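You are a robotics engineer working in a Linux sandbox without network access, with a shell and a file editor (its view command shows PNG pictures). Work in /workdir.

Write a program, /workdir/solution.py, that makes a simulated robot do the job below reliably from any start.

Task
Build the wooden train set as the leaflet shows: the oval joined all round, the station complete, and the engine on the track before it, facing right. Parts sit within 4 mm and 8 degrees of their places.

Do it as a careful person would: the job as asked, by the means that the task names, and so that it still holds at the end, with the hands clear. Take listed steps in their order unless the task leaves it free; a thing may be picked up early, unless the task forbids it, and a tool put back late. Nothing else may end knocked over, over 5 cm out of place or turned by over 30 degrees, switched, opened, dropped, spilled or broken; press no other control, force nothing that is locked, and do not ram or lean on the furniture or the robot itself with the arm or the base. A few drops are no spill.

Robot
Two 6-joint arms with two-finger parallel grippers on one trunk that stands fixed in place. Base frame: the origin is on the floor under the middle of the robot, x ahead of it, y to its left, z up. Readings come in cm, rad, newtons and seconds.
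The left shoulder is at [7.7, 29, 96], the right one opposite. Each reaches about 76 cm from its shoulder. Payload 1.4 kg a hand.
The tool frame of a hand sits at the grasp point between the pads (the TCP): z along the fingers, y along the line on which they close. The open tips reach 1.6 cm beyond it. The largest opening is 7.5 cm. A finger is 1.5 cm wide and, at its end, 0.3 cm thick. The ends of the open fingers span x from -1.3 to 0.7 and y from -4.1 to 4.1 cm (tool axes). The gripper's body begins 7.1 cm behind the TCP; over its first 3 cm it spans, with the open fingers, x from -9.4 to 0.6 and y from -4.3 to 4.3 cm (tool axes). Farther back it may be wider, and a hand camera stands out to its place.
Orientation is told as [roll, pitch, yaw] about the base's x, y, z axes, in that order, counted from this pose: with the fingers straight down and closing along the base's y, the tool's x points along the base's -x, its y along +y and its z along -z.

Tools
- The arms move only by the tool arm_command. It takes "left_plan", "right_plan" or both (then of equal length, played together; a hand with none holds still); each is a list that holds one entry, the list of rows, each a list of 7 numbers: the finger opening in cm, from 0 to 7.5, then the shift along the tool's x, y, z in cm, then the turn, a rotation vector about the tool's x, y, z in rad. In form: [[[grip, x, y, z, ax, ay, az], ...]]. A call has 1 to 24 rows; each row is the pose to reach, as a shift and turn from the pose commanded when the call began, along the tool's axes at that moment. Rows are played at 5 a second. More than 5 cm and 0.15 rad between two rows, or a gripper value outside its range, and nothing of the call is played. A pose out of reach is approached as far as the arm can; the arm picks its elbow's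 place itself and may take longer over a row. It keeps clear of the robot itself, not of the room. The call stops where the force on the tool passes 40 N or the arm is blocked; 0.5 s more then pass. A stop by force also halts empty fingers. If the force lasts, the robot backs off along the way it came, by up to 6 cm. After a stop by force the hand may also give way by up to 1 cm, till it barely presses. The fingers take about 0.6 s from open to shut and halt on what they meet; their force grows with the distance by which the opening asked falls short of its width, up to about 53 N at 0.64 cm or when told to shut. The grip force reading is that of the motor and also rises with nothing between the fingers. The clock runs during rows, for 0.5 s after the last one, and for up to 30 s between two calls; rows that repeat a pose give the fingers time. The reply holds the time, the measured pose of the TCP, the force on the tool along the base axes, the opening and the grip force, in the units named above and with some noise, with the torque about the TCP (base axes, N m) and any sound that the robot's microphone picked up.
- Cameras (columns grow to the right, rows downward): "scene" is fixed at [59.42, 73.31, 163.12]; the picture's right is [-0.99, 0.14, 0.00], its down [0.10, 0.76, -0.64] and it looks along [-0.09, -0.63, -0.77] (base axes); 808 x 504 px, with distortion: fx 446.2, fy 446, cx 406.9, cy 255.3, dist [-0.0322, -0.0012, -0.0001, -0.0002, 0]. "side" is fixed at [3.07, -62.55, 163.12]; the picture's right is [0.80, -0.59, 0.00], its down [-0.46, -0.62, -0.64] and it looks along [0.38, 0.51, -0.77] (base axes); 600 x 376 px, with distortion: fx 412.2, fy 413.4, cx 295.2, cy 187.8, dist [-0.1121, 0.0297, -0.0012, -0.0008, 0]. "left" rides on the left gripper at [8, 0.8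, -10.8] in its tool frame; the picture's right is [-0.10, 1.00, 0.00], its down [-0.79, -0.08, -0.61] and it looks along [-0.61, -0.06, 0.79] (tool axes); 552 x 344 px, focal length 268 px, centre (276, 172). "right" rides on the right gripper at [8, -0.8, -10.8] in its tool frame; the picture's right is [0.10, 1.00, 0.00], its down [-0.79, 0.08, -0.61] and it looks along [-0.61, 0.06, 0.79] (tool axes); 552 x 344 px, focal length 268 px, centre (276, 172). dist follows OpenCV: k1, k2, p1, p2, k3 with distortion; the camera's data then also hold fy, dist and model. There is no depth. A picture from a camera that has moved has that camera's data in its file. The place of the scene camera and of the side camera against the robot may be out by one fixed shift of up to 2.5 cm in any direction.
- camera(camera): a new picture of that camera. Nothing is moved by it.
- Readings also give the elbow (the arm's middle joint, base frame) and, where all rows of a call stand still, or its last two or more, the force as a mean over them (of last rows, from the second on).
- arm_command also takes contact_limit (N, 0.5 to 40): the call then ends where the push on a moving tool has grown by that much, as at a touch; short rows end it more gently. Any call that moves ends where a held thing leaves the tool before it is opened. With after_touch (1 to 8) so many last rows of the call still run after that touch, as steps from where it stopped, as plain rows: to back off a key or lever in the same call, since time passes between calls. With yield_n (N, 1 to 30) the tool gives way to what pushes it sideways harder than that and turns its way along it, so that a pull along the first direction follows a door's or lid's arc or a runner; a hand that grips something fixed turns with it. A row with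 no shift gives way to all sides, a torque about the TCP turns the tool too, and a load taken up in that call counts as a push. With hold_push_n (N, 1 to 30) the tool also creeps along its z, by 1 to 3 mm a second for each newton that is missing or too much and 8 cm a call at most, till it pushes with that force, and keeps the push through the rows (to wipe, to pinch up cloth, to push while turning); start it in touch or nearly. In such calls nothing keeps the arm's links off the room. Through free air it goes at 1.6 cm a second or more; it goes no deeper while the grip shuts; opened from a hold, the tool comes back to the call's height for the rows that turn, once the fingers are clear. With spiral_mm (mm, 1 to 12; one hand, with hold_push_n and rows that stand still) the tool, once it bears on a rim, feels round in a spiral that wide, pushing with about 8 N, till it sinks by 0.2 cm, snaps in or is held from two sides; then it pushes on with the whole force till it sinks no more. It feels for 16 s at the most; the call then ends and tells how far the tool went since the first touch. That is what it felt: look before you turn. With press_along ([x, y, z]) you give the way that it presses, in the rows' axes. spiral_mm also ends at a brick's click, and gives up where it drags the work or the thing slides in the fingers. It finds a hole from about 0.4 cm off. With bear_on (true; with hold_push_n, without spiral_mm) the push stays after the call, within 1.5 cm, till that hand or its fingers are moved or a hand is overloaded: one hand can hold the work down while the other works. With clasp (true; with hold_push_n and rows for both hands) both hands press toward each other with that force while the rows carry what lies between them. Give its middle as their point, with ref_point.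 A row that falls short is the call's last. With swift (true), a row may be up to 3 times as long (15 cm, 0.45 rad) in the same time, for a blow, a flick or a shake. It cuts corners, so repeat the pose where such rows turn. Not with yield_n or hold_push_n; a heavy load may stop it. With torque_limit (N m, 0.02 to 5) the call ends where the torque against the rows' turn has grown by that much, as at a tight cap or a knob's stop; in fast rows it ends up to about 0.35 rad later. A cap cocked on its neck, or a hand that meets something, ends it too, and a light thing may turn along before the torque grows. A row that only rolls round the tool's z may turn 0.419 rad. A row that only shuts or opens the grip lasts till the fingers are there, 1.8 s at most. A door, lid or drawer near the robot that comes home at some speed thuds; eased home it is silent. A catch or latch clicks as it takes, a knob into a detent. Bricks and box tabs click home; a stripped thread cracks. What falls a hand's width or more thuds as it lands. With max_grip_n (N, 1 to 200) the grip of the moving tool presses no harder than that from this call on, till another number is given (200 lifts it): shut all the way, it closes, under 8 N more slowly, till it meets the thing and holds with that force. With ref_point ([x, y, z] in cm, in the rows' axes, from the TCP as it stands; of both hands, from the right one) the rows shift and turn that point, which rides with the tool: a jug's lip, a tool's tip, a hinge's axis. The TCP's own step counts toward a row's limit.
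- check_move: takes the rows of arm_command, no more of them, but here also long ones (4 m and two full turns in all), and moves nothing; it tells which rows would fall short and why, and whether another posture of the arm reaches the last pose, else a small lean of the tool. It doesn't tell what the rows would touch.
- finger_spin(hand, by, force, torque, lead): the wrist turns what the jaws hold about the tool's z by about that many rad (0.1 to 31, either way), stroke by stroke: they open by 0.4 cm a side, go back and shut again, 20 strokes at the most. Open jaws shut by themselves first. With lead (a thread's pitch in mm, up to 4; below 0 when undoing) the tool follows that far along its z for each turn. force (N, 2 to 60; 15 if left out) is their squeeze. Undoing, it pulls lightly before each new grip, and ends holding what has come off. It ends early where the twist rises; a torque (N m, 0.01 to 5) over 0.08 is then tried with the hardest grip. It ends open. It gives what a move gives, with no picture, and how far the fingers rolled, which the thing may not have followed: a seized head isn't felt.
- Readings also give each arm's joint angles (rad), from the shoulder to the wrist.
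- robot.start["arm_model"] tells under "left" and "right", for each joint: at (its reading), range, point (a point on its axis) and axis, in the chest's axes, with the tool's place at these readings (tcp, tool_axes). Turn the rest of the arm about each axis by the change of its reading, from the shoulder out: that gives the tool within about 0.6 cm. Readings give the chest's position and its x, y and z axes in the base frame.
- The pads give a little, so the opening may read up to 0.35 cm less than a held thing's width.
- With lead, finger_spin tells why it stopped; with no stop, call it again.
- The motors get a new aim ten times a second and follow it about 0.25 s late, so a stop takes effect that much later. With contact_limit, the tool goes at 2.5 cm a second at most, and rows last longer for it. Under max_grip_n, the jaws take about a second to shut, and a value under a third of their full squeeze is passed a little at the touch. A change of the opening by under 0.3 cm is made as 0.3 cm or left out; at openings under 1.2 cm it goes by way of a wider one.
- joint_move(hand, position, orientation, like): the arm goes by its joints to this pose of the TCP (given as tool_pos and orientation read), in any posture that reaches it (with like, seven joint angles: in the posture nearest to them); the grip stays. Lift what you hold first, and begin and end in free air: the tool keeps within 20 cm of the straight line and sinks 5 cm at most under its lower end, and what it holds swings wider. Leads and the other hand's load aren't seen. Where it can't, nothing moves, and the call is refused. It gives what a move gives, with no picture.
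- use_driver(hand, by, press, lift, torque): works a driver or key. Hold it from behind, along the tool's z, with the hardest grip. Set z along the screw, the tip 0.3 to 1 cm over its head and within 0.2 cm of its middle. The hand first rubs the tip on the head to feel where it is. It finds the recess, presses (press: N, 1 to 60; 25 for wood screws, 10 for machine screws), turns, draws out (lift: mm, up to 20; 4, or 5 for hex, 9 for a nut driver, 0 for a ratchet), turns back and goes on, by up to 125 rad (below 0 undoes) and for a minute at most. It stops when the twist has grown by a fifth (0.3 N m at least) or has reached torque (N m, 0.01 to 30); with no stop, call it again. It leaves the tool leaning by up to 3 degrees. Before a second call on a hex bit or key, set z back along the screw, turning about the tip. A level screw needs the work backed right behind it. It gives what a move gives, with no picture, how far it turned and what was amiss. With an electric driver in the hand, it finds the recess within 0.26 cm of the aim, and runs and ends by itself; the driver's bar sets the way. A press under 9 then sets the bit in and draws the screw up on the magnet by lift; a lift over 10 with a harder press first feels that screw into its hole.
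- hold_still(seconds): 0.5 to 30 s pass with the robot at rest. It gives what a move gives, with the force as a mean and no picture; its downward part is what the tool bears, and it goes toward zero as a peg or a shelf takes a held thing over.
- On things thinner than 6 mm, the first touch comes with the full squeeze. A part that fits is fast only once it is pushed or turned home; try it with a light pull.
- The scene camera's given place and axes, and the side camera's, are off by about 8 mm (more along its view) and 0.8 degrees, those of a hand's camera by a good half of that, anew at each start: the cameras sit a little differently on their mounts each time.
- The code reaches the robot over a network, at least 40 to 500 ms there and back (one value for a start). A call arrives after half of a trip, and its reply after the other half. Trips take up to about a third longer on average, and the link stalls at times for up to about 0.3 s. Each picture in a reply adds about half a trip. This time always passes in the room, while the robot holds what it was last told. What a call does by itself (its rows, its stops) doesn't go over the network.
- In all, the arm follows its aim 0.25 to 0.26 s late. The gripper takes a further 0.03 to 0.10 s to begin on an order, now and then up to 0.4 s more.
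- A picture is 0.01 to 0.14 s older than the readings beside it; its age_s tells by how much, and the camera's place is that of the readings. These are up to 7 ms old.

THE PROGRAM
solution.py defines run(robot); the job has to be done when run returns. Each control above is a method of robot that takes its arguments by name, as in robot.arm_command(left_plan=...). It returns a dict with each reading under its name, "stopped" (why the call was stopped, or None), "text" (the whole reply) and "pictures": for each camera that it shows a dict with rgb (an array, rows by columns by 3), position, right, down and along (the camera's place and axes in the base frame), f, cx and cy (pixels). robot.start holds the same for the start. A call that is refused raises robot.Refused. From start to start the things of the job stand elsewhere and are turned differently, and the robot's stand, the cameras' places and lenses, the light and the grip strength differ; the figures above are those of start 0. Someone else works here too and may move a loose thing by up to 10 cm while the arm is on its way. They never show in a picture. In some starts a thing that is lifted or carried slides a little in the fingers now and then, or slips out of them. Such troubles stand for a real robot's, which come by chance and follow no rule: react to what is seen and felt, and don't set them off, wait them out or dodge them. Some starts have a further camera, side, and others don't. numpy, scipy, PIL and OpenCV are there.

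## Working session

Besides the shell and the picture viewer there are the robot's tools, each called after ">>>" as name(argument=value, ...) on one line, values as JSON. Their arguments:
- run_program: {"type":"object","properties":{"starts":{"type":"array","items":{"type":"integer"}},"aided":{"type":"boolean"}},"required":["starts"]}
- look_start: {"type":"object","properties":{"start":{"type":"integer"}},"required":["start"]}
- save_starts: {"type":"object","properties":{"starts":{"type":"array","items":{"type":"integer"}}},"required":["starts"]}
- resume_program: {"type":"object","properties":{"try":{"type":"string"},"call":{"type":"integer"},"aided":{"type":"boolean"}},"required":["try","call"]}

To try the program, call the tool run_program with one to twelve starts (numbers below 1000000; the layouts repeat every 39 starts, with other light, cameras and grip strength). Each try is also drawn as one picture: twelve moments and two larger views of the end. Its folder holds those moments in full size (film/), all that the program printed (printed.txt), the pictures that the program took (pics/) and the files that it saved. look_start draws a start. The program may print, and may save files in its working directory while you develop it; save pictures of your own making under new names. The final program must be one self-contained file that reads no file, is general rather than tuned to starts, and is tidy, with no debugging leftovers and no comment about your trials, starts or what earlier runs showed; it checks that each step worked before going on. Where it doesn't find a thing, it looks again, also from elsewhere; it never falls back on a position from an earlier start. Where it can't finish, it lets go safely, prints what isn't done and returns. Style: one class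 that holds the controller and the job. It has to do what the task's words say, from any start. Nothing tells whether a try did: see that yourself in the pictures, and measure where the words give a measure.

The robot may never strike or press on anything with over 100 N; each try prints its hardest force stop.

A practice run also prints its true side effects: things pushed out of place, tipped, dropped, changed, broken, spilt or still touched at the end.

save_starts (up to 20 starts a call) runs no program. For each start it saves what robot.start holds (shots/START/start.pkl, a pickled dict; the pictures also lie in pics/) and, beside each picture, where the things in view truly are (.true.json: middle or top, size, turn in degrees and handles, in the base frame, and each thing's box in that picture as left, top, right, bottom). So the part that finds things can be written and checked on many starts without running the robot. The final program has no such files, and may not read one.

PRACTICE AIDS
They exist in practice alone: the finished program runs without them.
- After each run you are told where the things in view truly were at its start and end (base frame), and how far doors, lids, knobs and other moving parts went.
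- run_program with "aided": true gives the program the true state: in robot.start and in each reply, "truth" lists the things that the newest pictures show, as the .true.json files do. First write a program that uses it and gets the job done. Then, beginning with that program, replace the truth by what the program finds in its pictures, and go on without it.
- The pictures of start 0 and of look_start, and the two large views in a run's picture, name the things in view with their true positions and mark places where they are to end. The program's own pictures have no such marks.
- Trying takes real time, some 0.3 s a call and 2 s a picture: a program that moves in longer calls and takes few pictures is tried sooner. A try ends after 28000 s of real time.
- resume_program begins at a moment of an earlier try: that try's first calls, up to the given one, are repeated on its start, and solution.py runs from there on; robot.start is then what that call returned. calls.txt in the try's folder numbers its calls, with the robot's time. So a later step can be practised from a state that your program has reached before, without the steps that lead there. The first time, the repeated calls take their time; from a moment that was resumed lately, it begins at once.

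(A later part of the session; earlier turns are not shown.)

View /workdir/v/e054.png

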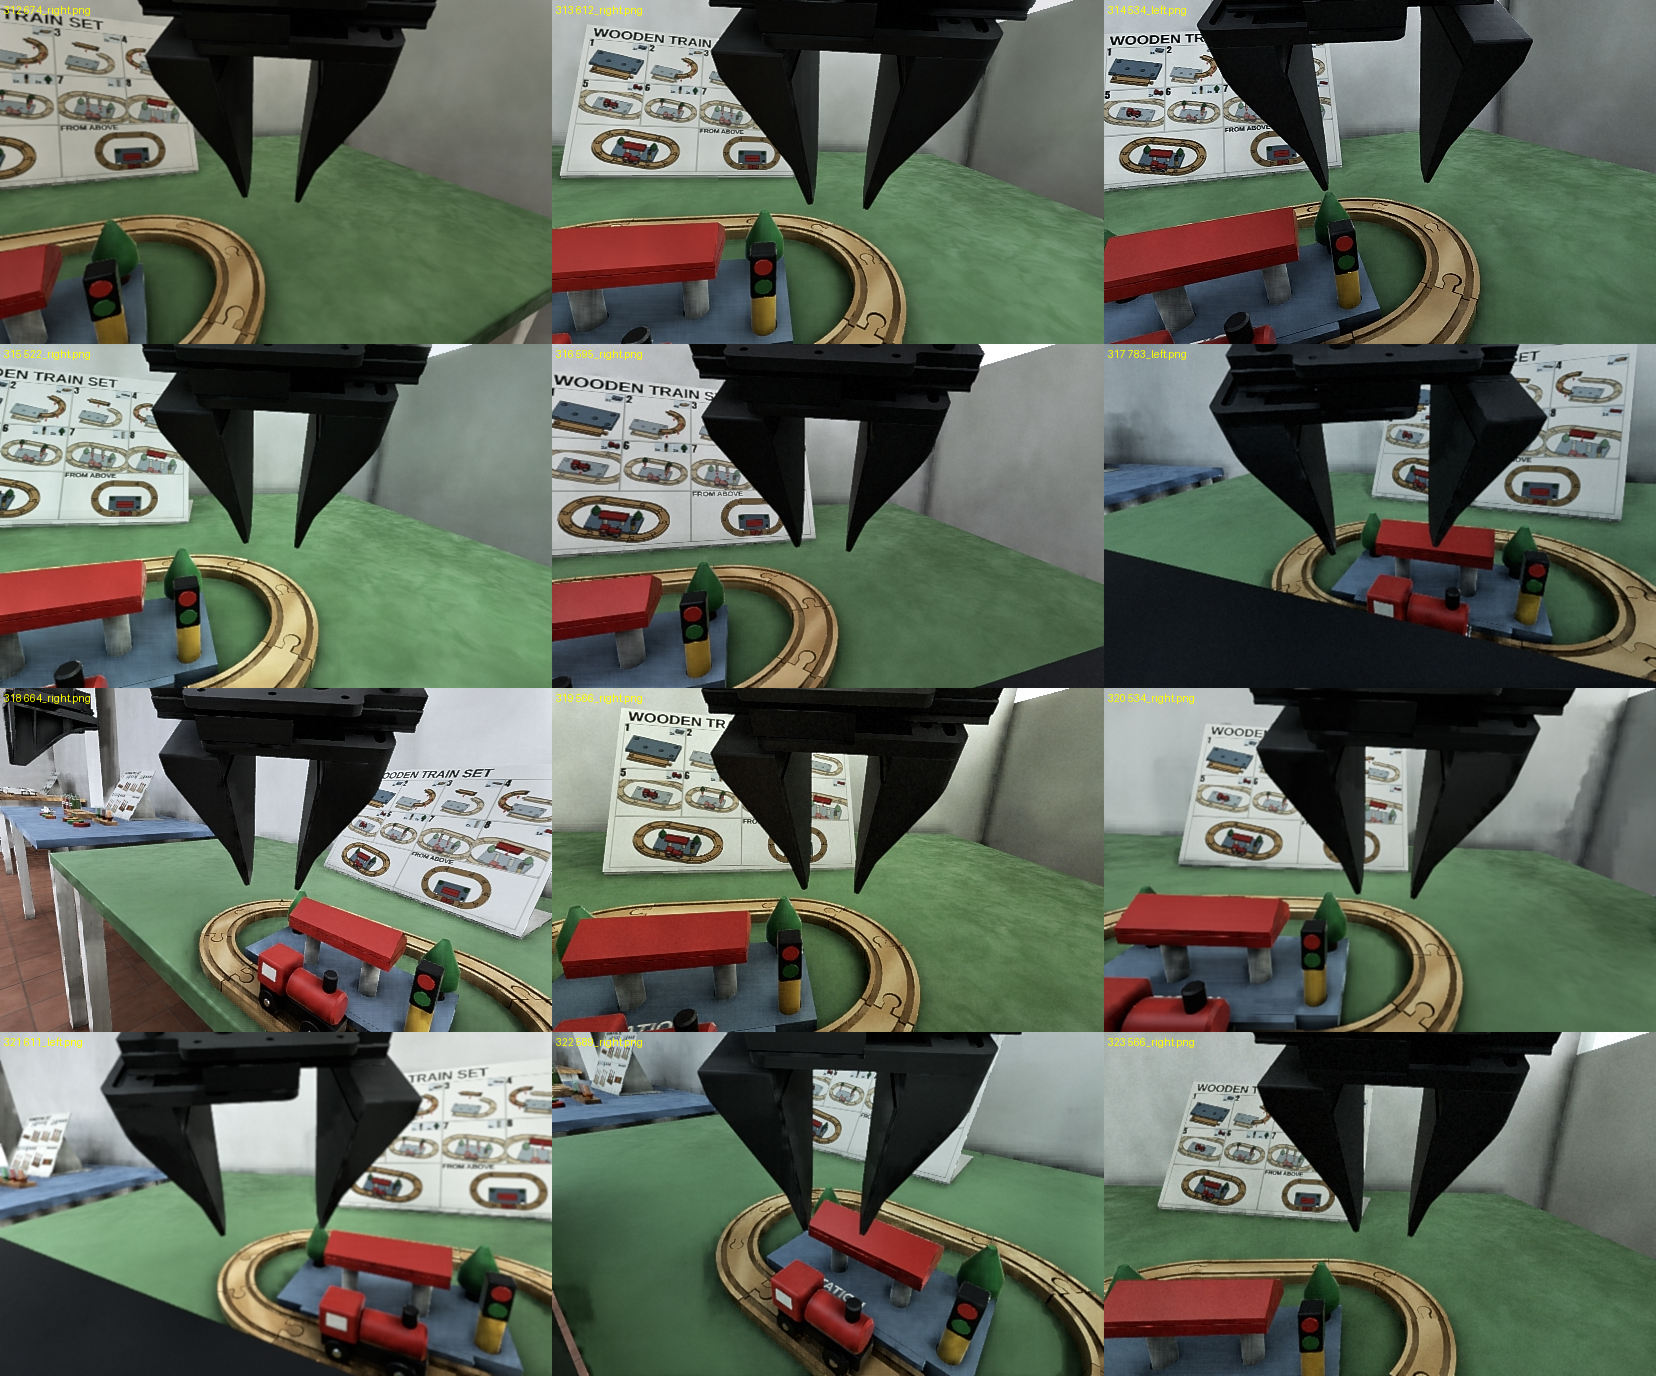

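```bash
cd /workdir && cmp solution.py runs/054_start312/solution.py && echo same
```

```text
same
```

```bash
cd /workdir && grep -n "^class \|^# ---\|    # ---" solution.py; awk 'NR>=980 && NR<=1480' solution.py
```

```text
23:# ------------------------------------------------------------------------------------------ poses
91:# ------------------------------------------------------------------------------------------- arms
211:# ---------------------------------------------------------------------------- shapes of the parts
494:# ----------------------------------------------------------------------------- shape of the robot
534:# --------------------------------------------------------------------------------------- pictures
885:# ----------------------------------------------------------------- charts of the table from above
934:# ------------------------------------------------------------------------------------ the leaflet
1003:# ---------------------------------------------------------------------------------------- the job
1017:class TrainBuilder:
1040:    # --------------------------------------------------------------------------------- the filter
1169:    # ------------------------------------------------------------------------------------- seeing
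1406:    # ------------------------------------------------------------------------------------- moving
1552:    # ---------------------------------------------------------------------------- room to move in
1752:    # ------------------------------------------------------------------------- taking and setting
2030:    # ---------------------------------------------------------------------------------- the steps
    return (flat(*targets.mean(0)[:2], np.arctan2(v, u) - np.arctan2(y, x))
            @ shift(*-anchors.mean(0)[:2]))


def nearest_alike(shape, goal, pose):
    """Of the poses that look like a goal, the one that is turned most like a pose."""
    if shape.folds == ROUND:
        return shift(*goal[:3, 3]) @ turn(2, yaw_of(pose))
    goals = alike(shape, goal)
    return goals[abs(wrap(yaw_of(goals) - yaw_of(pose))).argmin()]


def misfit(shape, pose, goal):
    """How far a part is from a goal: sideways, in height, in its turn and in its tilt."""
    goal = nearest_alike(shape, goal, pose)
    ends = np.outer((-1, 1), (0.3 * np.ptp(shape.points[:, 0]), 0, 0))
    gaps = carry(pose, ends) - carry(goal, ends)
    return Record(side=np.linalg.norm(gaps[:, :2], axis=1).max(), height=gaps[:, 2].max(),
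                  middle=np.linalg.norm(gaps[:, :2].mean(0)),
                  yaw=abs(wrap(yaw_of(pose) - yaw_of(goal))),
                  tilt=np.arccos(min(pose[2, 2], 1.0)))


# ---------------------------------------------------------------------------------------- the job

PART_SLOTS = 26
HOVER, SAFE_LEVEL, DRAGS, STRAY, SWIVEL, BLOCKED = 3.0, 8.5, (7.0, 3.0), 0.24, 0.3, 8.0
LIGHT_GRIP, FULL_GRIP = 4.0, 200.0
STATES = 60 + 6 * PART_SLOTS
# How far a part may be from where it is expected, if need be: tilt, turn, slide and rise. Only a
# camera that is near can tell the last of these.
SLACKS, NEAR = np.array([(0, 0, 0, 0), (0, 0.1, 0.6, 0), (0.06, 0.1, 0.6, 0.4)]), 30.0
# Where each hand looks from, the first place also being where it waits: x, y, z, yaw and tilt.
LOOKOUTS = ((25, 41, 21, 0, 0), (29, 42, 17, 0.9, 0.1), (42, 34, 16, 0.2, 0.35),
            (40, 17, 16, -0.5, 0.25), (26, 15, 19, -1.2, -0.1), (24, 25, 19, 1.1, 0))


class TrainBuilder:
    """The controller of both arms, its knowledge of the table, and the steps of the leaflet."""

    def __init__(self, robot):
        self.robot = robot
        self.parts = {}
        self.looks = 0
        self.glimpses, self.hints, self.losses, self.unfound = [], [], [], []
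        self.top, self.walls = np.ones(GRID, bool), np.zeros(GRID, np.float32)
        self.edge = self.site = None
        self.random = np.random.default_rng(0)
        self.occupants = [None] * len(STEPS)
        self.tallies = Counter()
        self.covariance = np.zeros((STATES, STATES))
        self.arms = []
        for index, (name, side) in enumerate(SIDES.items()):
            rows = np.arange(30 * index, 30 * index + 30)
            self.covariance[rows, rows] = ERROR_SIGMA ** 2
            self.arms.append(Record(name=name, side=side, rows=rows, errors=ERROR_MEAN.copy(),
                                    joints=np.zeros(6), aim=None, opening=FULL_OPENING, width=0.0,
                                    held=None, hold=None, firm=0.0, mount=None, cloth=CLOTH_COLOUR,
                                    view=None, snags=[]))

    # --------------------------------------------------------------------------------- the filter

    @staticmethod
    def joint_errors(arm, joints):
        sag = arm.errors[SAG] * joint_loads(arm.side, joints)
        return arm.errors[OFFSETS] + sag + arm.errors[PLAY]

    @staticmethod
    def base(arm):
        shoulder = shift(*SHOULDER * [1, arm.side, 1])
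        return nudge(shoulder, arm.errors[BASE]) @ inverse(shoulder)

    def tool(self, arm, joints=None):
        """Where the tool of an arm truly is, now or at other joint readings."""
        joints = arm.joints if joints is None else joints
        return self.base(arm) @ tool_at(arm.side, joints + self.joint_errors(arm, joints))

    def camera(self, arm, joints=None):
        return self.tool(arm, joints) @ arm.mount @ nudge(np.eye(4), arm.errors[MOUNT])

    def joints_for(self, arm, tool):
        """The joint readings at which the tool is truly at a pose, or at each of many."""
        joints = solve_joints(arm.side, inverse(self.base(arm)) @ tool)
        return joints - self.joint_errors(arm, joints if joints.ndim == 1 else arm.joints)

    def tool_twists(self, arm, origin):
        """How each state of the filter moves a point that rides on the tool."""
        frames = links(arm.side, arm.joints + self.joint_errors(arm, arm.joints))
        joints = twists_about(*joint_axes(arm.side, frames), origin)
        shoulder = shift(*SHOULDER * [1, arm.side, 1])
        twists = np.zeros((6, STATES))
        twists[:, arm.rows[:MOUNT.start]] = np.hstack(
            [joints, joints * joint_loads(arm.side, arm.joints), joints,
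             frame_twists(shoulder, origin)])
        return twists

    def mount_twists(self, arm, origin):
        twists = np.zeros((6, STATES))
        twists[:, arm.rows[MOUNT]] = frame_twists(self.camera(arm), origin)
        return twists

    def sight_twists(self, arm, part):
        """How each state of the filter moves a part against the camera of an arm."""
        origin = part.pose[:3, 3]
        return (np.eye(STATES)[part.rows] - self.tool_twists(arm, origin)
                - self.mount_twists(arm, origin))

    def spread(self, twists):
        return twists @ self.covariance @ twists.T

    def measure(self, twists, noise, information, pull):
        """Takes in a measurement of some twists, given as information and pull."""
        common = self.covariance @ twists.T
        gain = common @ np.linalg.inv(np.eye(len(pull)) + information @ (twists @ common + noise))
        self.covariance -= gain @ information @ common.T
        self.covariance = (self.covariance + self.covariance.T) / 2
        change = gain @ pull
        for arm in self.arms:
            arm.errors += change[arm.rows]
        for part in self.parts.values():
            part.pose = nudge(part.pose, change[part.rows])

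    def remap(self, rows, twists):
        """Replaces some states by a linear function of all."""
        self.covariance[rows] = twists @ self.covariance
        self.covariance[:, rows] = self.covariance @ twists.T

    def loosen(self, part, tilt=0.0, yaw=0.0, slide=0.0, rise=0.0):
        self.covariance[part.rows, part.rows] += np.square([tilt, tilt, yaw, slide, slide, rise])

    def sense(self, arm, reply):
        """Takes in an arm's readings; what the hand holds goes with it."""
        joints = np.delete(reply[arm.name + "_joint angles"], 2)
        arm.width = reply[arm.name + "_width"]
        part, before = arm.held, self.tool(arm)
        if part:
            own = np.eye(STATES)[part.rows]
            self.remap(part.rows, own - self.tool_twists(arm, part.pose[:3, 3]))
        play, kept = arm.rows[PLAY], np.where(abs(joints - arm.joints) < 0.0005, 0.8, 0.0)
        self.remap(play, kept[:, None] * np.eye(STATES)[play])
        self.covariance[play, play] += (1 - kept ** 2) * JOINT_PLAY ** 2
        drift = arm.rows[OFFSETS]
        self.covariance[drift, drift] += OFFSET_DRIFT ** 2 * abs(joints - arm.joints).max()
        arm.errors[PLAY] *= kept
        arm.joints = joints
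        if part:
            motion = self.tool(arm) @ inverse(before)
            part.pose = motion @ part.pose
            self.remap(part.rows, block_diag(motion[:3, :3], motion[:3, :3]) @ own
                       + self.tool_twists(arm, part.pose[:3, 3]))
            self.loosen(part, 0.003, 0.002, 0.01, 0.01)

    def add_part(self, kind, shape, pose):
        free = [slot for slot in range(PART_SLOTS) if slot not in self.parts]
        slot = free[0] if free else min(self.parts, key=lambda key: self.parts[key].sightings)
        part = Record(kind=kind, shape=shape, pose=pose, slot=slot, seen=-1, missed=-1, sightings=0,
                      rows=np.arange(60 + 6 * slot, 66 + 6 * slot), resting=False, doubts=0,
                      lamps=0.0, shunned=np.zeros((0, 3)))
        self.parts[slot] = part
        self.remap(part.rows, np.zeros((6, STATES)))
        return part

    def forget(self, part):
        if self.known(part):
            del self.parts[part.slot]
            if part.sightings > 1:
                self.losses.append(middle(part.shape, part.pose) * [1, 1, 0])

    def known(self, part):
        return self.parts.get(part.slot) is part

    def holder(self, part):
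        return next((arm for arm in self.arms if arm.held is part), None)

    def rest(self, part, gate=14.0):
        """Takes a part to stand on the table, if that agrees with what is known of it."""
        upright = flat(*part.pose[:2, 3], yaw_of(part.pose))
        track = [other for other in self.others(part) if other.shape.edges is not None]
        inner_sole = (part.shape.sole + part.shape.centre * [1, 1, 0]) / 2
        if clearance(self.standing(track), upright, inner_sole) < 0:
            return
        gap = twist_to(upright, part.pose)[[0, 1, 5]]
        twists = np.eye(STATES)[part.rows[[0, 1, 5]]]
        doubt = self.spread(twists) + variances(0.01, 0.01, 0.08)
        if gap @ np.linalg.solve(doubt, gap) < gate:
            information = np.linalg.inv(variances(0.002, 0.002, 0.01))
            self.measure(twists, 0, information, information @ gap)
            part.resting = True

    # ------------------------------------------------------------------------------------- seeing

    def view_of(self, arm, picture):
        """A hand camera's picture, balanced on the cloth and with the hand itself masked."""
        cloth = cloth_colour(picture["rgb"])
        arm.cloth = arm.cloth if cloth is None else cloth
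        colour = cv2.GaussianBlur(picture["rgb"].astype(np.float32), (0, 0), 0.6)
        colour *= CLOTH_COLOUR / arm.cloth
        view = Record(pose=self.camera(arm), focal=picture["f"], colour=colour,
                      centre=np.array([picture["cx"], picture["cy"]]) - 0.5,
                      labels=paint_labels(colour))
        hand = finger_solids(arm.width) + [palm_solid(arm.width)]
        view.hidden = grow(cover(view, hand, self.tool(arm)), 3)
        return view

    def find_mount(self, arm):
        """Finds where a hand's camera sits by the open fingers in its first picture."""
        start, picture = self.robot.start, self.robot.start["pictures"][arm.name]
        self.sense(arm, start)
        tool, camera = shift(*start[arm.name + "_tool_pos"]), shift(*picture["position"])
        tool[:3, :3] = Rotation.from_euler("xyz", start[arm.name + "_orientation"]).as_matrix()
        camera[:3, :3] = Rotation.from_matrix(
            np.c_[picture["right"], picture["down"], picture["along"]]).as_matrix()
        arm.mount = inverse(tool @ DOWN) @ camera
        view, tool = self.view_of(arm, picture), self.tool(arm)
        view.hidden[:] = np.arange(len(view.hidden))[:, None] > 1.25 * view.centre[1]
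        fingers = model(finger_solids(arm.width), BLACK)
        twists = -self.mount_twists(arm, tool[:3, 3])
        fit = fit_model(view, fingers, tool, self.spread(twists), reach=30)
        fit = fit and fit_model(view, fingers, tool, self.spread(twists), start=fit.pose, reach=6)
        if fit and fit.quality > 0.5:
            self.measure(twists, variances([0.004] * 3, [0.04] * 3), fit.information, fit.pull)

    def look(self, arm, widely=True):
        """Takes a picture with a hand's camera and brings the known parts up to date with it.
        Looking widely also takes in new ones."""
        picture = self.robot.camera(camera=arm.name)["pictures"][arm.name]
        arm.view = view = self.view_of(arm, picture)
        self.looks += 1
        eye = view.pose[:3, 3]
        for part in sorted(self.parts.values(), key=lambda part: (
                part.shape.edges is None, np.linalg.norm(part.pose[:3, 3] - eye))):
            self.track(arm, view, part)
        if self.site is not None and not arm.held:
            self.find_seated(arm, view)
        if widely or self.missing():
            self.detect(arm, view)
        if self.site is not None:
            self.take_stock()
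        return view

    def screens(self, view, shape, pose, part=None):
        """What may hide some of a shape in a picture: other parts, and the robot's trunk."""
        pixels = project(view, carry(pose, shape.points))
        trunk = [([TRUNK_SOLID], np.eye(4))] if view.pose[0, 3] < TRUNK[1][0] + 4 else []
        return trunk + [
            (other.shape.solids, other.pose) for other in self.others(part)
            if self.present(view, other)
            and boxes_meet(pixels, project(view, carry(other.pose, other.shape.points)))]

    def present(self, view, part):
        """Whether a part is before the camera, and has not just been sought there in vain."""
        return depth(view, part.pose[:3, 3]) > 3 and (part.missed < self.looks or self.holder(part))

    def track(self, arm, view, part):
        """Fits a known part in a picture; it is forgotten if it is plainly gone."""
        view.pose = self.camera(arm)
        shape, held = part.shape, self.holder(part)
        centre = middle(shape, part.pose)
        distance, ray = depth(view, centre), centre - view.pose[:3, 3]
        steepness = 1 if shape.edges is None or held else -ray[2] / np.linalg.norm(ray)
        if (distance < 4 or np.linalg.norm(ray) > SIGHT or steepness < min(0.3, distance / 80)
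                or abs(project(view, centre) / view.centre - 1).max() > 1.6):
            return
        others = self.screens(view, shape, part.pose, part)
        sight = in_sight(view, model_edges(view, shape, part.pose)[0], others).mean()
        if sight < (0.45 if distance > 25 else 0.25 if shape.edges is None else 0.15):
            return
        seated = any(part is other for other in self.occupants)
        slacks = SLACKS[:3 if distance < NEAR and steepness > 0.45 else 2]
        if seated and part.kind == "post" and self.occupants[-1]:
            return
        if sight < 0.35 or seated and part.kind in ("signal", "tree", "post"):
            slacks = SLACKS[:1]
        if len(slacks) == 3 and not (part.resting or held or seated):
            self.loosen(part, 0.03, 0, 0, 0.1)
        twists, scale = self.sight_twists(arm, part), view.focal / distance
        blur, stretch = (2 / scale, 0.02) if shape.edges is None else (1 / scale, 0.003)
        noise = block_diag(0.005 * blur ** 2 * np.eye(3),
                           0.08 * blur ** 2 * np.eye(3) + stretch ** 2 * np.outer(ray, ray))
        least = 0.5 if held or part.kind == "station" else 0.6 if shape.edges is None else 0.7
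        spread = self.spread(twists) + noise
        fit, overlap = refit(view, shape, part.pose, spread, others, slacks, least)
        if (shape is MODELS["roof"] and not (held or seated) and distance < NEAR
                and shows_sockets(view, shape, (fit or part).pose)):
            self.forget(part)
        elif fit:
            self.loosen(part, *fit.slack)
            part.resting &= not fit.slack[0]
            self.measure(twists, noise, fit.information, fit.pull)
            part.seen, part.quality = self.looks, fit.quality
            part.sightings += 1
            if not part.resting and not held:
                self.rest(part)
            if not (part.resting or held or seated) and part.pose[2, 2] < np.cos(0.08):
                self.try_level(view, part, others)
            if shape is MODELS["signal"] and not held:
                self.find_lamps(view, part, fit.pose, others)
        elif not (seated and distance > NEAR and overlap > 0.5):
            part.missed = self.looks
            if (sight > 0.6 and steepness > 0.3 and overlap < (0.08 if seated else 0.35)
                    and not held and bare_share(view, shape, part.pose) > 0.35):
                self.forget(part)

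    def try_level(self, view, part, others):
        """Takes a part that seems to lean to stand level, if that fits a picture better."""
        level = flat(*part.pose[:2, 3], yaw_of(part.pose))
        fit = refit(view, part.shape, level, SEAT_SPREAD, others, SLACKS[:2], part.quality)[0]
        if fit:
            part.pose = fit.pose
            self.loosen(part, 0.05, 0.05, 0.3, 0.3)
            self.rest(part)

    @staticmethod
    def find_lamps(view, signal, pose, others):
        """Weighs up which two faces of the signal bear the lamps, and turns its model to suit."""
        faces = pose @ turn(2, np.arange(4) * PI / 2)
        lamps = carry(faces, [RED_LAMP])[:, 0]
        toward = view.pose[:3, 3] - lamps
        distances = np.linalg.norm(toward, axis=1)
        facing = -(faces[:, :3, 1] * toward).sum(1) / distances
        red = lookup(view.colour @ PAINT_MIX[RED], project(view, lamps), 0) > 35
        clear = in_sight(view, lamps, others) & (facing > 0.3)
        signal.lamps += (clear * np.where(red, 2, -1) * facing * 20 / distances) @ [1, -1, 1, -1]
        if signal.lamps < 0:
            signal.pose = signal.pose @ turn(2, -np.copysign(PI / 2, signal.pose[0, 0]))
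            signal.lamps *= -1

    def find_seated(self, arm, view):
        """Looks in the seats of finished steps for parts that have been lost from sight."""
        for step, part in zip(STEPS, self.occupants):
            pose = self.site @ step.pose
            if (self.tallies["done", step.index] and (not part or part.missed == self.looks)
                    and 4 < depth(view, pose[:3, 3]) < NEAR + 10):
                others = [screen for screen in self.screens(view, step.shape, pose)
                          if screen[0] is not step.shape.solids
                          or np.linalg.norm(screen[1][:3, 3] - pose[:3, 3]) > 3.5]
                fit = refit(view, step.shape, pose, SEAT_SPREAD, others, SLACKS[:1], 0.75)[0]
                if fit and fit.sight > 0.5:
                    self.enrol(arm, view, step.kind, step.shape, fit.pose)

    def explained(self, view, key):
        """The pixels in which no new part of a paint is to be sought. One that has gone astray
        during the work may lie on the track or the platform."""
        astray = self.site is not None and key in [MODELS[kind].key for kind in self.missing()]
        mask = view.hidden.copy()
        for part in self.parts.values():
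            if self.present(view, part):
                solids = [body for body in part.shape.solids
                          if not astray or body.paint == key or body.paint not in (WOOD, BLUE)]
                mask |= grow(cover(view, solids, part.pose), 2)
        return mask

    def detect(self, arm, view):
        """Adds the parts that a picture shows and that are not yet known."""
        view.pose = self.camera(arm)
        for key in (BLUE, WOOD, RED, YELLOW, LEAF, WHITE):
            known = self.explained(view, key)
            mask = ((view.labels == key) & ~known).astype(np.uint8)
            mask = cv2.morphologyEx(mask, cv2.MORPH_OPEN, np.ones((2, 2), np.uint8), anchor=(0, 0))
            if key == WHITE:
                mask = cv2.morphologyEx(mask, cv2.MORPH_TOPHAT, np.ones((27, 27), np.uint8))
            ground = (view.labels == CLOTH) | known ^ self.explained(view, None)
            for blob in blobs(mask, ground, known):
                place = at_height(view, blob.centre, 1.5)
                if self.identify(arm, view, (view.labels == key) & ~known, key, blob):
                    view.pose = self.camera(arm)
                    known = self.explained(view, key)
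                elif blob.area * (depth(view, place) / view.focal) ** 2 > 2:
                    self.hints.append(place)

    def identify(self, arm, view, mask, key, blob):
        """Tries each kind of part of a paint, turned all ways, on a patch of that paint."""
        shapes, grounds = list(MODELS.items()), [0.0]
        if self.site is not None:
            shapes += [(kind, shape) for kind in self.missing() for shape in TOPPLED.get(kind, ())]
            chart = widen(self.standing(), 1.0)
            grounds += [top for top in (TRACK_TOP, PLATFORM_TOP)
                        if abs(chart[cells(at_height(view, blob.centre, top + 1))] - top) < 0.3]
        best = Record(merit=0.0)
        for (kind, shape), ground in product(shapes, grounds):
            for pose in guess_poses(view, shape, mask, blob, ground) if shape.key == key else ():
                fit = fit_guess(view, shape, pose, self.screens(view, shape, pose))
                if fit and wrong_way_up(view, kind, shape, fit.pose):
                    continue
                if fit and fit.quality > 0.7 and (fit.sight > 0.55 and fit.matches > 25
                                                  or kind == "station" and fit.matches > 120):
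                    overlap = match_template(view, shape, fit.pose, mask, 0)[0]
                    merit = fit.quality + overlap + 0.3 * fit.sight - 0.01 * fit.surprise
                    centre = middle(shape, fit.pose)
                    if overlap > 0.5 and merit > best.merit and self.at_hand(centre, key):
                        best = Record(merit=merit, pose=fit.pose, kind=kind, shape=shape)
        return self.enrol(arm, view, best.kind, best.shape, best.pose) if best.merit else None

    def at_hand(self, point, key):
        """Whether a point is within reach. Something white must also be on the open table, or it
        is the edge of the leaflet."""
        away = np.linalg.norm(abs(point[:2]) - SHOULDER[:2])
        return away < REACH + 3 and (key != WHITE or grow(self.top, 4)[cells(point)])

    def enrol(self, arm, view, kind, shape, pose):
        """Takes in a part that a picture shows, in place of older notions of what is there."""
        for other in list(self.parts.values()):
            gap = np.linalg.norm(middle(other.shape, other.pose) - middle(shape, pose))
            kinds, same = (kind, other.kind), other.shape.key == shape.key
            if np.linalg.norm(other.pose[:3, 3] - pose[:3, 3]) < 3.5 or same and gap < 3.5:
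                if (kinds == ("straight", "station") or same and self.holder(other)
                        or kind == other.kind and other.seen == self.looks and gap < 1.2):
                    return None
                if kinds == ("station", "straight") or same and other.seen < self.looks:
                    self.forget(other)
        part, (x, y) = self.add_part(kind, shape, pose), pose[:2, 3]
        if shape.folds == ROUND:
            part.pose = pose @ turn(2, np.arctan2(y - np.sign(y) * SHOULDER[1], x - SHOULDER[0])
                                    - yaw_of(pose))
        elif shape is MODELS["signal"]:
            part.pose = pose @ turn(2, wrap(yaw_of(pose), PI / 2) - PI / 2 - yaw_of(pose))
        self.remap(part.rows, self.tool_twists(arm, pose[:3, 3]))
        self.loosen(part, 0.05, 0.1, 0.5, 0.5)
        if depth(view, pose[:3, 3]) > NEAR:
            self.rest(part, np.inf)
        self.track(arm, view, part)
        if part.seen < self.looks:
            self.forget(part)
            return None
        return part

    # ------------------------------------------------------------------------------------- moving

    def play(self, arm, aims, pace=1.0, **options):
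        """Commands an arm through some joint angles, in rows as long as they may be."""
        rows = [arm.aim]
        for aim in aims:
            tools = tool_at(arm.side, np.linspace(rows[-1], aim, 11))
            steps = inverse(tools[:-1]) @ tools[1:]
            length = max(np.linalg.norm(steps[:, :3, 3], axis=1).max() / 4.5,
                         Rotation.from_matrix(steps[:, :3, :3]).magnitude().max() / 0.135)
            rows += list(np.linspace(rows[-1], aim, int(10 * length / pace) + 2)[1:])
        for first in range(1, len(rows), 20):
            batch = np.array(rows[first:first + 20])
            steps = inverse(tool_at(arm.side, arm.aim)) @ tool_at(arm.side, batch)
            plan = np.c_[np.full(len(batch), arm.opening), steps[:, :3, 3],
                         Rotation.from_matrix(steps[:, :3, :3]).as_rotvec()]
            reply = self.robot.arm_command(**{arm.name + "_plan": [plan.tolist()]}, **options)
            self.sense(arm, reply)
            arm.aim = batch[-1]
            if reply["stopped"] or abs(arm.aim - arm.joints).max() > 0.15:
                arm.aim = arm.joints
                raise RuntimeError(f"the {arm.name} arm was stopped: {reply['stopped']}")

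    def follow(self, arm, path, pace=1.0):
        """Moves an arm through joint readings; the commands lead them by the joints' friction."""
        changes = np.diff([arm.joints] + list(path), axis=0)
        aims = list(path + DEAD_BAND * np.tanh(changes / 0.0035))
        self.play(arm, aims + aims[-1:] * (3 if aims[-1][2] < BENT_ELBOW else 0), pace)

    def jump(self, arm, joints):
        """Sends an arm through free air to joint angles, after which its command is known."""
        tool = tool_at(arm.side, joints)
        self.sense(arm, self.robot.joint_move(
            hand=arm.name, position=(tool[:3, 3] + [0, 0, TABLE_HEIGHT]).tolist(),
            orientation=Rotation.from_matrix((tool @ DOWN)[:3, :3]).as_euler("xyz").tolist(),
            like=np.insert(joints, 2, 0).tolist()))
        arm.aim = joints

    def grip(self, arm, opening, **options):
        arm.opening = opening
        self.play(arm, [arm.aim] * 2, **options)

    @staticmethod
    def lookout(arm, index):
        x, y, z, yaw, tilt = LOOKOUTS[index]
        tool = shift(x, arm.side * y, z) @ turn(2, arm.side * yaw) @ turn(1, -tilt) @ DOWN
        return solve_joints(arm.side, tool)

    def survey(self):
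        """Looks over the table with both hands, charts it and picks the site for the oval."""
        for arm in self.arms:
            self.jump(arm, self.lookout(arm, 0))
        for arm in self.arms:
            self.grip(arm, 0.0)
            for index in (5, 4, 3, 2, 1, 0):
                self.follow(arm, [self.lookout(arm, index)])
                self.glimpse(arm)
        self.chart_table()
        self.search()
        self.chart_table()
        self.choose_site()

    def glimpse(self, arm):
        """Looks, and keeps the cloth in the picture for the chart of the table."""
        view = self.look(arm)
        cloth = ~grow((view.labels != CLOTH) | view.hidden, 1)
        self.glimpses.append(
            Record(arm=arm, joints=arm.joints, focal=view.focal, centre=view.centre, cloth=cloth))

    def chart_table(self):
        """Charts the open table top, the frame of its near edge, and what stands round it."""
        cloth = relief((part.shape, part.pose) for part in self.parts.values()) > 0
        for glimpse in self.glimpses:
            glimpse.pose = self.camera(glimpse.arm, glimpse.joints)
            cloth |= seen_from_above(glimpse, glimpse.cloth)
```

View /workdir/runs/054_start317/film.png

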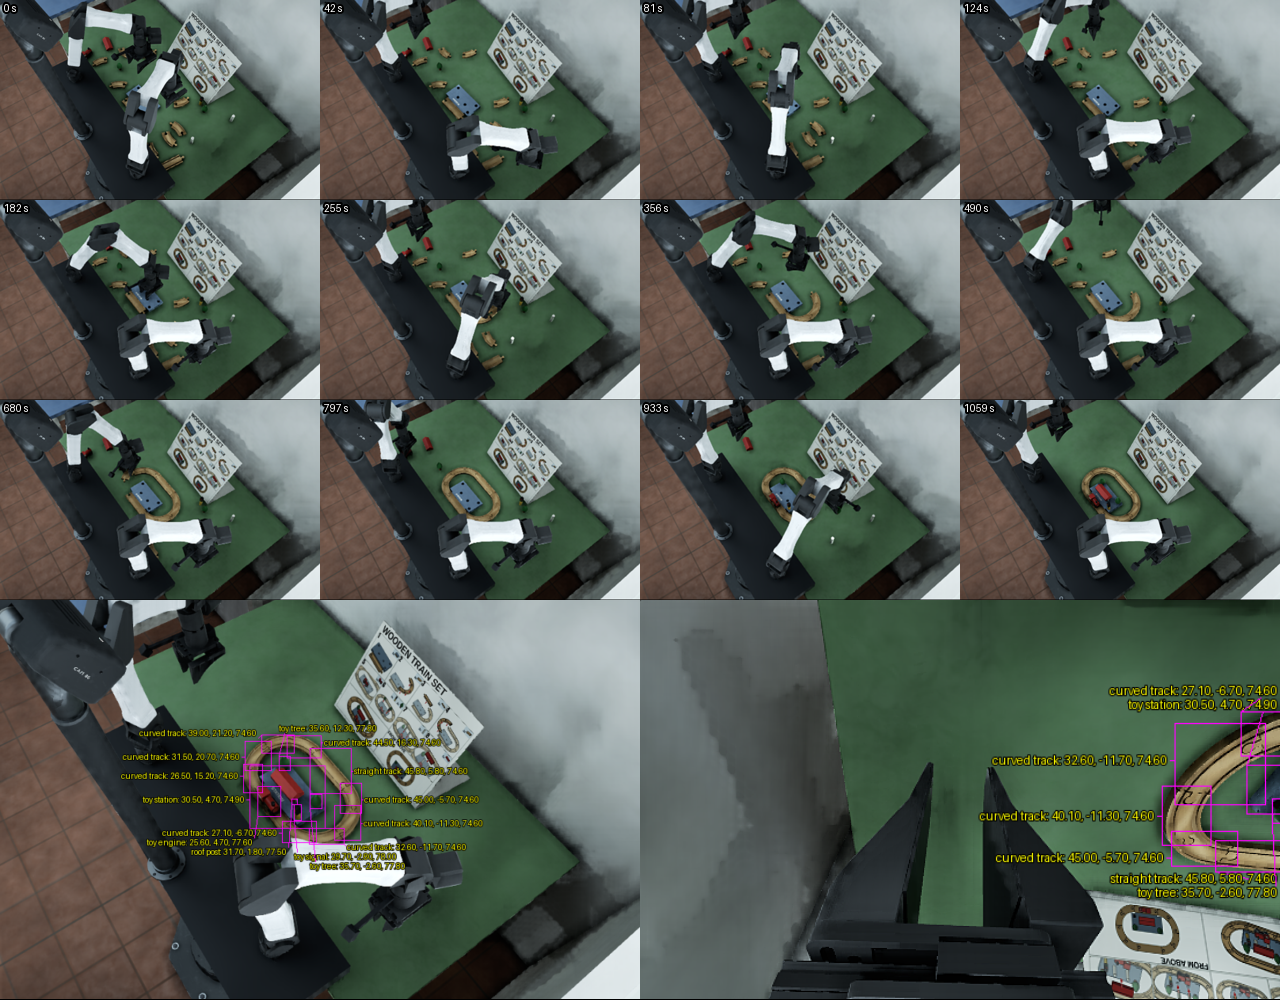

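```bash
cd /workdir && awk 'NR>=1481 && NR<=1552' solution.py; echo .......; awk 'NR>=2030' solution.py
```

```text
        cloth = grow(~grow(~cloth, 3), 3)
        self.top = ~grow(~grow(cloth, 24), 24)
        places = np.stack(np.indices(GRID), -1) * CELL + CORNER
        yaws = np.radians(np.arange(-35, 35, 0.5))
        frames = turn(2, yaws)[:, :2, :2]
        bounds = np.percentile(places[::4, ::4][self.top[::4, ::4]] @ frames, (1, 99), axis=1)
        best = ((bounds[1] - bounds[0]) @ [1, 0.5]).argmin()
        ahead, aside = np.moveaxis(places @ frames[best], -1, 0)
        near, right, left = bounds[0, best, 0], bounds[0, best, 1], bounds[1, best, 1]
        self.edge = flat(near / np.cos(yaws[best]), 0, yaws[best])
        walls = ~self.top & (ahead > near + 25) & (aside > right + 3) & (aside < left - 3)
        self.walls = np.float32(40) * (walls | (aside < right - 7))

    def inspect(self, point, facing=(0, 0, 1)):
        """Has the better placed free hand look at a point that faces some way. It does so from a
        new side each time."""
        best = Record(cost=np.inf)
        for arm in [arm for arm in self.arms if not arm.held]:
            x, y, z, yaw, tilt = self.random.uniform((-32, -28, 12, -1.7, -0.2),
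                                                     (12, 28, 20, 1.7, 0.7), (1500, 5)).T
            x, y = x + point[0], y + point[1]
            tools = (shift(x, y, z) @ turn(2, yaw + np.arctan2(y - arm.side * SHOULDER[1], x))
                     @ turn(1, -tilt) @ DOWN)
            cameras = tools @ inverse(self.tool(arm)) @ self.camera(arm)
            local = carry(inverse(cameras), [point])[:, 0]
            pixels = arm.view.focal * local[:, :2] / np.maximum(local[:, 2:], 1) + arm.view.centre
            hidden = grow(np.pad(arm.view.hidden[1:-1, 1:-1], 1, constant_values=True), 45)
            costs = (2 * np.linalg.norm(local, axis=1) - (cameras[:, :3, 3] - point) @ facing
                     + 0.3 * np.maximum(0, -arm.side * y))
            joints = self.joints_for(arm, tools)
            able = ((joint_room(joints) > 0.15) & (body_room(arm.side, joints) > 2.4)
                    & ~lookup(hidden, pixels, True))
            able[able] = clearance(widen(self.walls, 3), tools[able], hand_points(arm.width)) > 0
            costs[~able] = np.inf
            if costs.min() < best.cost:
                best = Record(cost=costs.min(), arm=arm, tool=tools[costs.argmin()])
        if best.cost < np.inf:
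            self.travel(best.arm, best.tool)
            self.look(best.arm)

    def find_front(self, signal):
        """Looks at the signal from the side till it is plain which faces bear the lamps."""
        for face in range(4):
            if signal.lamps < 0.6 and self.known(signal):
                normal = -(signal.pose @ turn(2, face * PI / 2))[:3, 1]
                self.inspect(carry(signal.pose, [RED_LAMP])[0], 1.6 * normal)

    def missing(self):
        kinds = [part.kind for part in self.parts.values()]
        return [kind for kind, shape in MODELS.items() if kinds.count(kind) < shape.count]

    def search(self):
        """Looks for missing parts: first where one was lost or something showed, then all over."""
        top = ~grow(~self.top, 10)
        grid = [np.array([x, y, 0.0]) for x in (28, 48, 66) for y in range(-54, 55, 18)]
        visited = self.losses[:-3:-1] * 2
        for point in visited:
            if self.missing():
                self.inspect(point)
        while self.missing():
            explained = widen(self.standing(), 2) > 0
            hints = [hint for hint in self.hints[::-1] if not explained[cells(hint)]]
            points = [point for point in hints + grid if top[cells(point)] and point[0] < 84
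                      and all(np.linalg.norm(point - other) > 7 for other in visited)]
            if not points:
                break
            visited.append(points[0])
            self.inspect(points[0])
        self.hints.clear()
        self.unfound = self.missing()

    # ---------------------------------------------------------------------------- room to move in
.......
    # ---------------------------------------------------------------------------------- the steps

    def choose_site(self):
        """Picks the place for the station, facing the robot, where the oval is easiest to lay."""
        walls = [(widen(self.walls, 1.5), np.inf)]
        others = self.standing([part for part in self.parts.values() if part.kind != "station"])
        sites = [self.edge @ flat(max(4.0, 24 - self.edge[0, 3]) + x, y, -PI / 2)
                 for x in (0, 2) for y in range(-6, 7, 2)]
        costs = np.zeros(len(sites))
        for step in OVAL:
            shape, poses = step.shape, np.array(sites) @ step.pose
            plain = shape.grasps[0]
            tools = poses[:, None] @ plain.grips
            easiest = np.min([self.tool_costs(arm, tools, plain.opening, walls, plain.costs)
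                              for arm in self.arms], (0, 2))
            taken = clearance(widen(others, 1.5), poses, shape.sole) < 0
            costs += np.minimum(easiest, 20) + 0.3 * taken
        self.site = sites[costs.argmin()]
        self.take_stock()

    def take_stock(self):
        """Finds the part that sits in the seat of each step. Once the station stands on its site,
        the site goes with it."""
        for step in STEPS:
            goals, before = [self.site @ step.pose], self.occupants[step.index - 1]
            if step.track and before:
                goals.append(joined(step.kind, before.kind, before.pose))
            reach, twist = SEAT_LIMITS.get(step.kind, (0.6, 0.7))
            self.occupants[step.index] = None
            for part, goal in product(self.parts.values(), goals):
                if part.shape is step.shape and not self.holder(part):
                    off = misfit(part.shape, part.pose, goal)
                    if (off.side < reach and off.yaw < twist and off.tilt < 0.12
                            and off.height < max(0.18, 0.3 * step.entry)):
                        self.occupants[step.index] = part
            if self.occupants[0]:
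                self.site = self.occupants[0].pose

    def loose(self):
        seated = {part.slot for part in self.occupants if part}
        return [part for part in self.parts.values() if part.slot not in seated]

    def seat(self, step):
        """Where the part of a step goes in, by what is known now of the parts that it joins."""
        pose = self.site @ step.pose
        if step.track:
            before, after = (self.occupants[(step.index + way) % len(OVAL)] for way in (-1, 1))
            pose = joined(step.kind, before.kind, before.pose, ENTRY_SLACK) if before else pose
            if after:
                ends = np.array([(pose @ joint_centre(step.kind, sign))[:3, 3] for sign in (-1, 1)])
                socket = after.pose @ joint_centre(after.kind, -1) @ shift(-JOINT_SLACK)
                pose = laid_on(ends, np.array([ends[0], socket[:3, 3]])) @ pose
        elif step.kind == "roof":
            posts = [self.occupants[other.index] for other in STEPS if other.kind == "post"]
            if all(posts):
                tops = np.array([carry(post.pose, [[0, 0, 6.0]])[0] for post in posts])
                pose = laid_on(carry(self.site, np.c_[POST_HOLES, [0, 0]]), tops) @ pose
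        return pose

    def put_aside(self, part, level=0):
        """Takes a loose part out of the way, after whatever is in its own way."""
        if not part.shape.grasps:
            return self.drag(part)
        goals = np.vstack([alike(step.shape, self.site @ step.pose) for step in STEPS
                           if step.kind == part.kind and not self.occupants[step.index]]
                          or [[self.site]])
        plan = self.plan_stopover(part, goals, self.obstacles(part), part.kind != "station")
        if plan.cost == np.inf and not self.holder(part):
            return self.drag(part)
        if plan.cost == np.inf or level > 2:
            raise RuntimeError(f"the {part.kind} cannot be put aside")
        blocker = None if plan.arm.held else self.blocker(plan)
        return self.put_aside(blocker, level + 1) if blocker else self.set_down(plan)

    def choose_plan(self, step, parts):
        """The easiest way for one of some parts into a seat: direct, or by way of a stopover."""
        goals, obstacles = alike(step.shape, self.seat(step)), map(self.obstacles, parts)
        choices = list(zip(parts, obstacles))
        plan = min((self.plan(part, goals, around) for part, around in choices),
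                   key=lambda plan: plan.cost)
        plan.direct = True
        for part, around in choices if plan.cost > 2.5 else ():
            detour = self.plan_stopover(part, goals, around, False)
            if detour.cost + 0.5 * plan.direct < plan.cost:
                plan, detour.direct = detour, False
        return plan

    def work_on(self, step):
        """Does a step, or the next thing that is needed for it."""
        held = [arm.held for arm in self.arms if arm.held]
        if held and (held[0].kind != step.kind or self.swivelled(held[0])):
            return self.put_aside(held[0])
        parts = held or [part for part in self.loose() if part.kind == step.kind]
        short = not held and step.kind in self.missing()
        if not parts or short and not self.tallies["search", step.index]:
            self.tallies["search", step.index] = 1
            self.search()
            if not parts and step.kind in self.missing():
                raise RuntimeError(f"the {step.kind} is not to be found")
            return None
        for part in parts:
            if part.shape is not step.shape:
                return self.put_aside(part)
        if step.kind == "signal" and not held:
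            self.find_front(parts[0])
        squatters = self.squatters(step.shape, [self.seat(step)], 1.75 if step.index < 10 else 0)
        squatters.sort(key=lambda part: part.kind == step.kind)
        if squatters and (held or len(squatters) > 1 or squatters[0].kind != step.kind):
            return self.put_aside((held + squatters)[0])
        plan = self.choose_plan(step, squatters or parts)
        if plan.cost == np.inf:
            return self.put_aside(plan.part)
        arm, blocker = plan.arm, self.blocker(plan)
        if blocker:
            return self.put_aside(arm.held or blocker)
        if not plan.direct or not step.index:
            return self.set_down(plan)
        self.take(plan)
        self.travel(arm, self.holding_at(arm, shift(z=step.entry + 2.2) @ plan.goal))
        self.look(arm)
        self.check_room(plan)
        if self.occupants[step.index] or self.squatters(step.shape, [self.seat(step)], 0):
            raise RuntimeError(f"the seat of the {step.kind} is taken")
        self.insert(arm, step)
        self.release(arm, step)
        return None

    def stray(self):
        """The step whose piece of track has strayed farthest from its place, if it is too far."""
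        worst, chosen = STRAY, None
        for step, part in zip(OVAL[1:], self.occupants[1:]):
            if part and self.tallies["touch", step.index] < 2:
                off = misfit(part.shape, part.pose, self.site @ step.pose)
                way = off.side + 0.05 if step is OVAL[-2] and not self.occupants[9] else off.middle
                if way > worst:
                    worst, chosen = way, step
        return chosen

    def touch_up(self):
        """If a closer look bears out that a piece of track has strayed, grips it where it lies and
        shifts it back to its place. An awkward grip is for one that is far off."""
        self.inspect((self.site @ self.stray().pose)[:3, 3])
        step = self.stray()
        if not step:
            return
        part = self.occupants[step.index]
        self.tallies["touch", step.index] += 1
        plan = self.plan(part, part.pose[None], self.obstacles(part))
        far = misfit(part.shape, part.pose, self.site @ step.pose).middle > STRAY + 0.08
        if plan.cost < (BLOCKED if far else BLOCKED / 2):
            self.tallies["review", len(STEPS)] = 0
            self.pick(plan)
            self.sight(plan.arm, part)
            if self.settle(plan.arm, step):
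                self.release(plan.arm, step)

    def doubtful(self, step):
        """A point that needs a closer look before work goes on: the seat of a step that was done
        before, a part that was seen just once or not since it was let go, or a loose one that does
        not seem to stand on the table."""
        if step and self.tallies["done", step.index] and self.tallies["doubt", step.index] < 2:
            self.tallies["doubt", step.index] += 1
            return (self.site @ step.pose)[:3, 3]
        afloat = [part.slot for part in self.loose() if not part.resting]
        for part in list(self.parts.values()):
            if (part.sightings < 2 or part.slot in afloat) and part.doubts < 2:
                part.doubts += 1
                return middle(part.shape, part.pose)
            if part.sightings < 2:
                self.forget(part)
        return None

    def review(self):
        """Looks over the whole oval, from both ends and from the front."""
        for x in (-12, 12):
            self.inspect(carry(self.site, [(x, 10, 0)])[0])
        signal = next((part for part in self.occupants if part and part.kind == "signal"), None)
        if signal:
            self.inspect(carry(signal.pose, [RED_LAMP])[0], -1.6 * self.site[:3, 1])

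    def advance(self):
        """Does the next thing that is needed. Tells whether all is done and checked."""
        if self.site is None:
            self.survey()
        self.take_stock()
        step = next((step for step in STEPS if not self.occupants[step.index]), None)
        free = not any(arm.held for arm in self.arms)
        stage = step.index if step else len(STEPS)
        for index in range(stage):
            self.tallies["done", index], self.tallies["doubt", index] = 1, 0
        count, point = len(self.parts), self.doubtful(step) if free else None
        if point is not None:
            self.inspect(point)
        elif len(self.parts) < count:
            return False
        elif free and set(self.missing()) - set(self.unfound):
            self.search()
        elif free and stage in (len(OVAL), len(STEPS)) and not self.tallies["review", stage]:
            self.tallies["review", stage] = 1
            self.review()
        elif free and stage >= len(OVAL) - 1 and self.stray():
            self.touch_up()
        elif step:
            self.tallies["review", len(STEPS)] = 0
            self.work_on(step)
        elif not free:
            self.put_aside(next(arm.held for arm in self.arms if arm.held))
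        else:
            return True
        return False

    def recover(self):
        """Brings both arms into a known state after something went wrong."""
        for arm in self.arms:
            if not arm.held and arm.opening == 0 and arm.width > 0.5:
                self.grip(arm, min(arm.width + 1.1, FULL_OPENING))
            tips = carry(self.tool(arm), [[0, 0, TIP]])[0, 2]
            if tips > 15 and not arm.held:
                continue
            arm.snags.append(arm.joints)
            place = arm.held and arm.held.pose[:3, 3] * [1, 1, 0]
            self.glide(arm, shift(z=2.0 if arm.held else max(2, 10 - tips)) @ self.tool(arm))
            self.jump(arm, arm.joints)
            if arm.held and arm.width < max(arm.firm - 0.8, 0.5):
                self.forget(arm.held)
                arm.held = None
                self.inspect(place)
            else:
                self.look(arm)

    def attempt(self, action, *arguments):
        """Runs an action; tells whether it went through, and what it gave."""
        try:
            return True, action(*arguments)
        except (RuntimeError, self.robot.Refused) as trouble:
            print("Setback:", trouble)
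            return False, None

    def lower_here(self, arm):
        """Sets the held part on whatever is under it."""
        part = arm.held
        gap = clearance(self.standing(), part.pose, part.shape.points)
        self.glide(arm, shift(z=-gap) @ self.tool(arm), 0.3)
        self.release(arm)
        self.forget(part)
        self.take_stock()

    def wind_up(self):
        """Empties the hands, takes them clear, and tells what is not done."""
        for arm in self.arms:
            if arm.held and not self.attempt(self.put_aside, arm.held)[0]:
                self.attempt(self.recover)
            if arm.held:
                self.attempt(self.lower_here, arm)
        for arm in self.arms:
            if not self.attempt(self.park, arm)[0]:
                self.attempt(self.recover)
        undone = [step.kind for step in STEPS if not self.occupants[step.index]]
        print("Not in place: " + ", ".join(undone) if undone else "The train set is built.")

    def carry_on(self):
        """Works through the leaflet till it is done, or till setbacks come with no progress."""
        setbacks = record = 0
        for _ in range(200):
            through, done = self.attempt(self.advance)
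            if not through:
                setbacks += 1
                any(self.attempt(self.recover)[0] for _ in range(3))
            if sum(map(bool, self.occupants)) > record:
                setbacks, record = 0, sum(map(bool, self.occupants))
            if done or setbacks > 7:
                break
        self.wind_up()

    def build(self):
        for arm in self.arms:
            self.find_mount(arm)
        self.carry_on()


def run(robot):
    TrainBuilder(robot).build()
```

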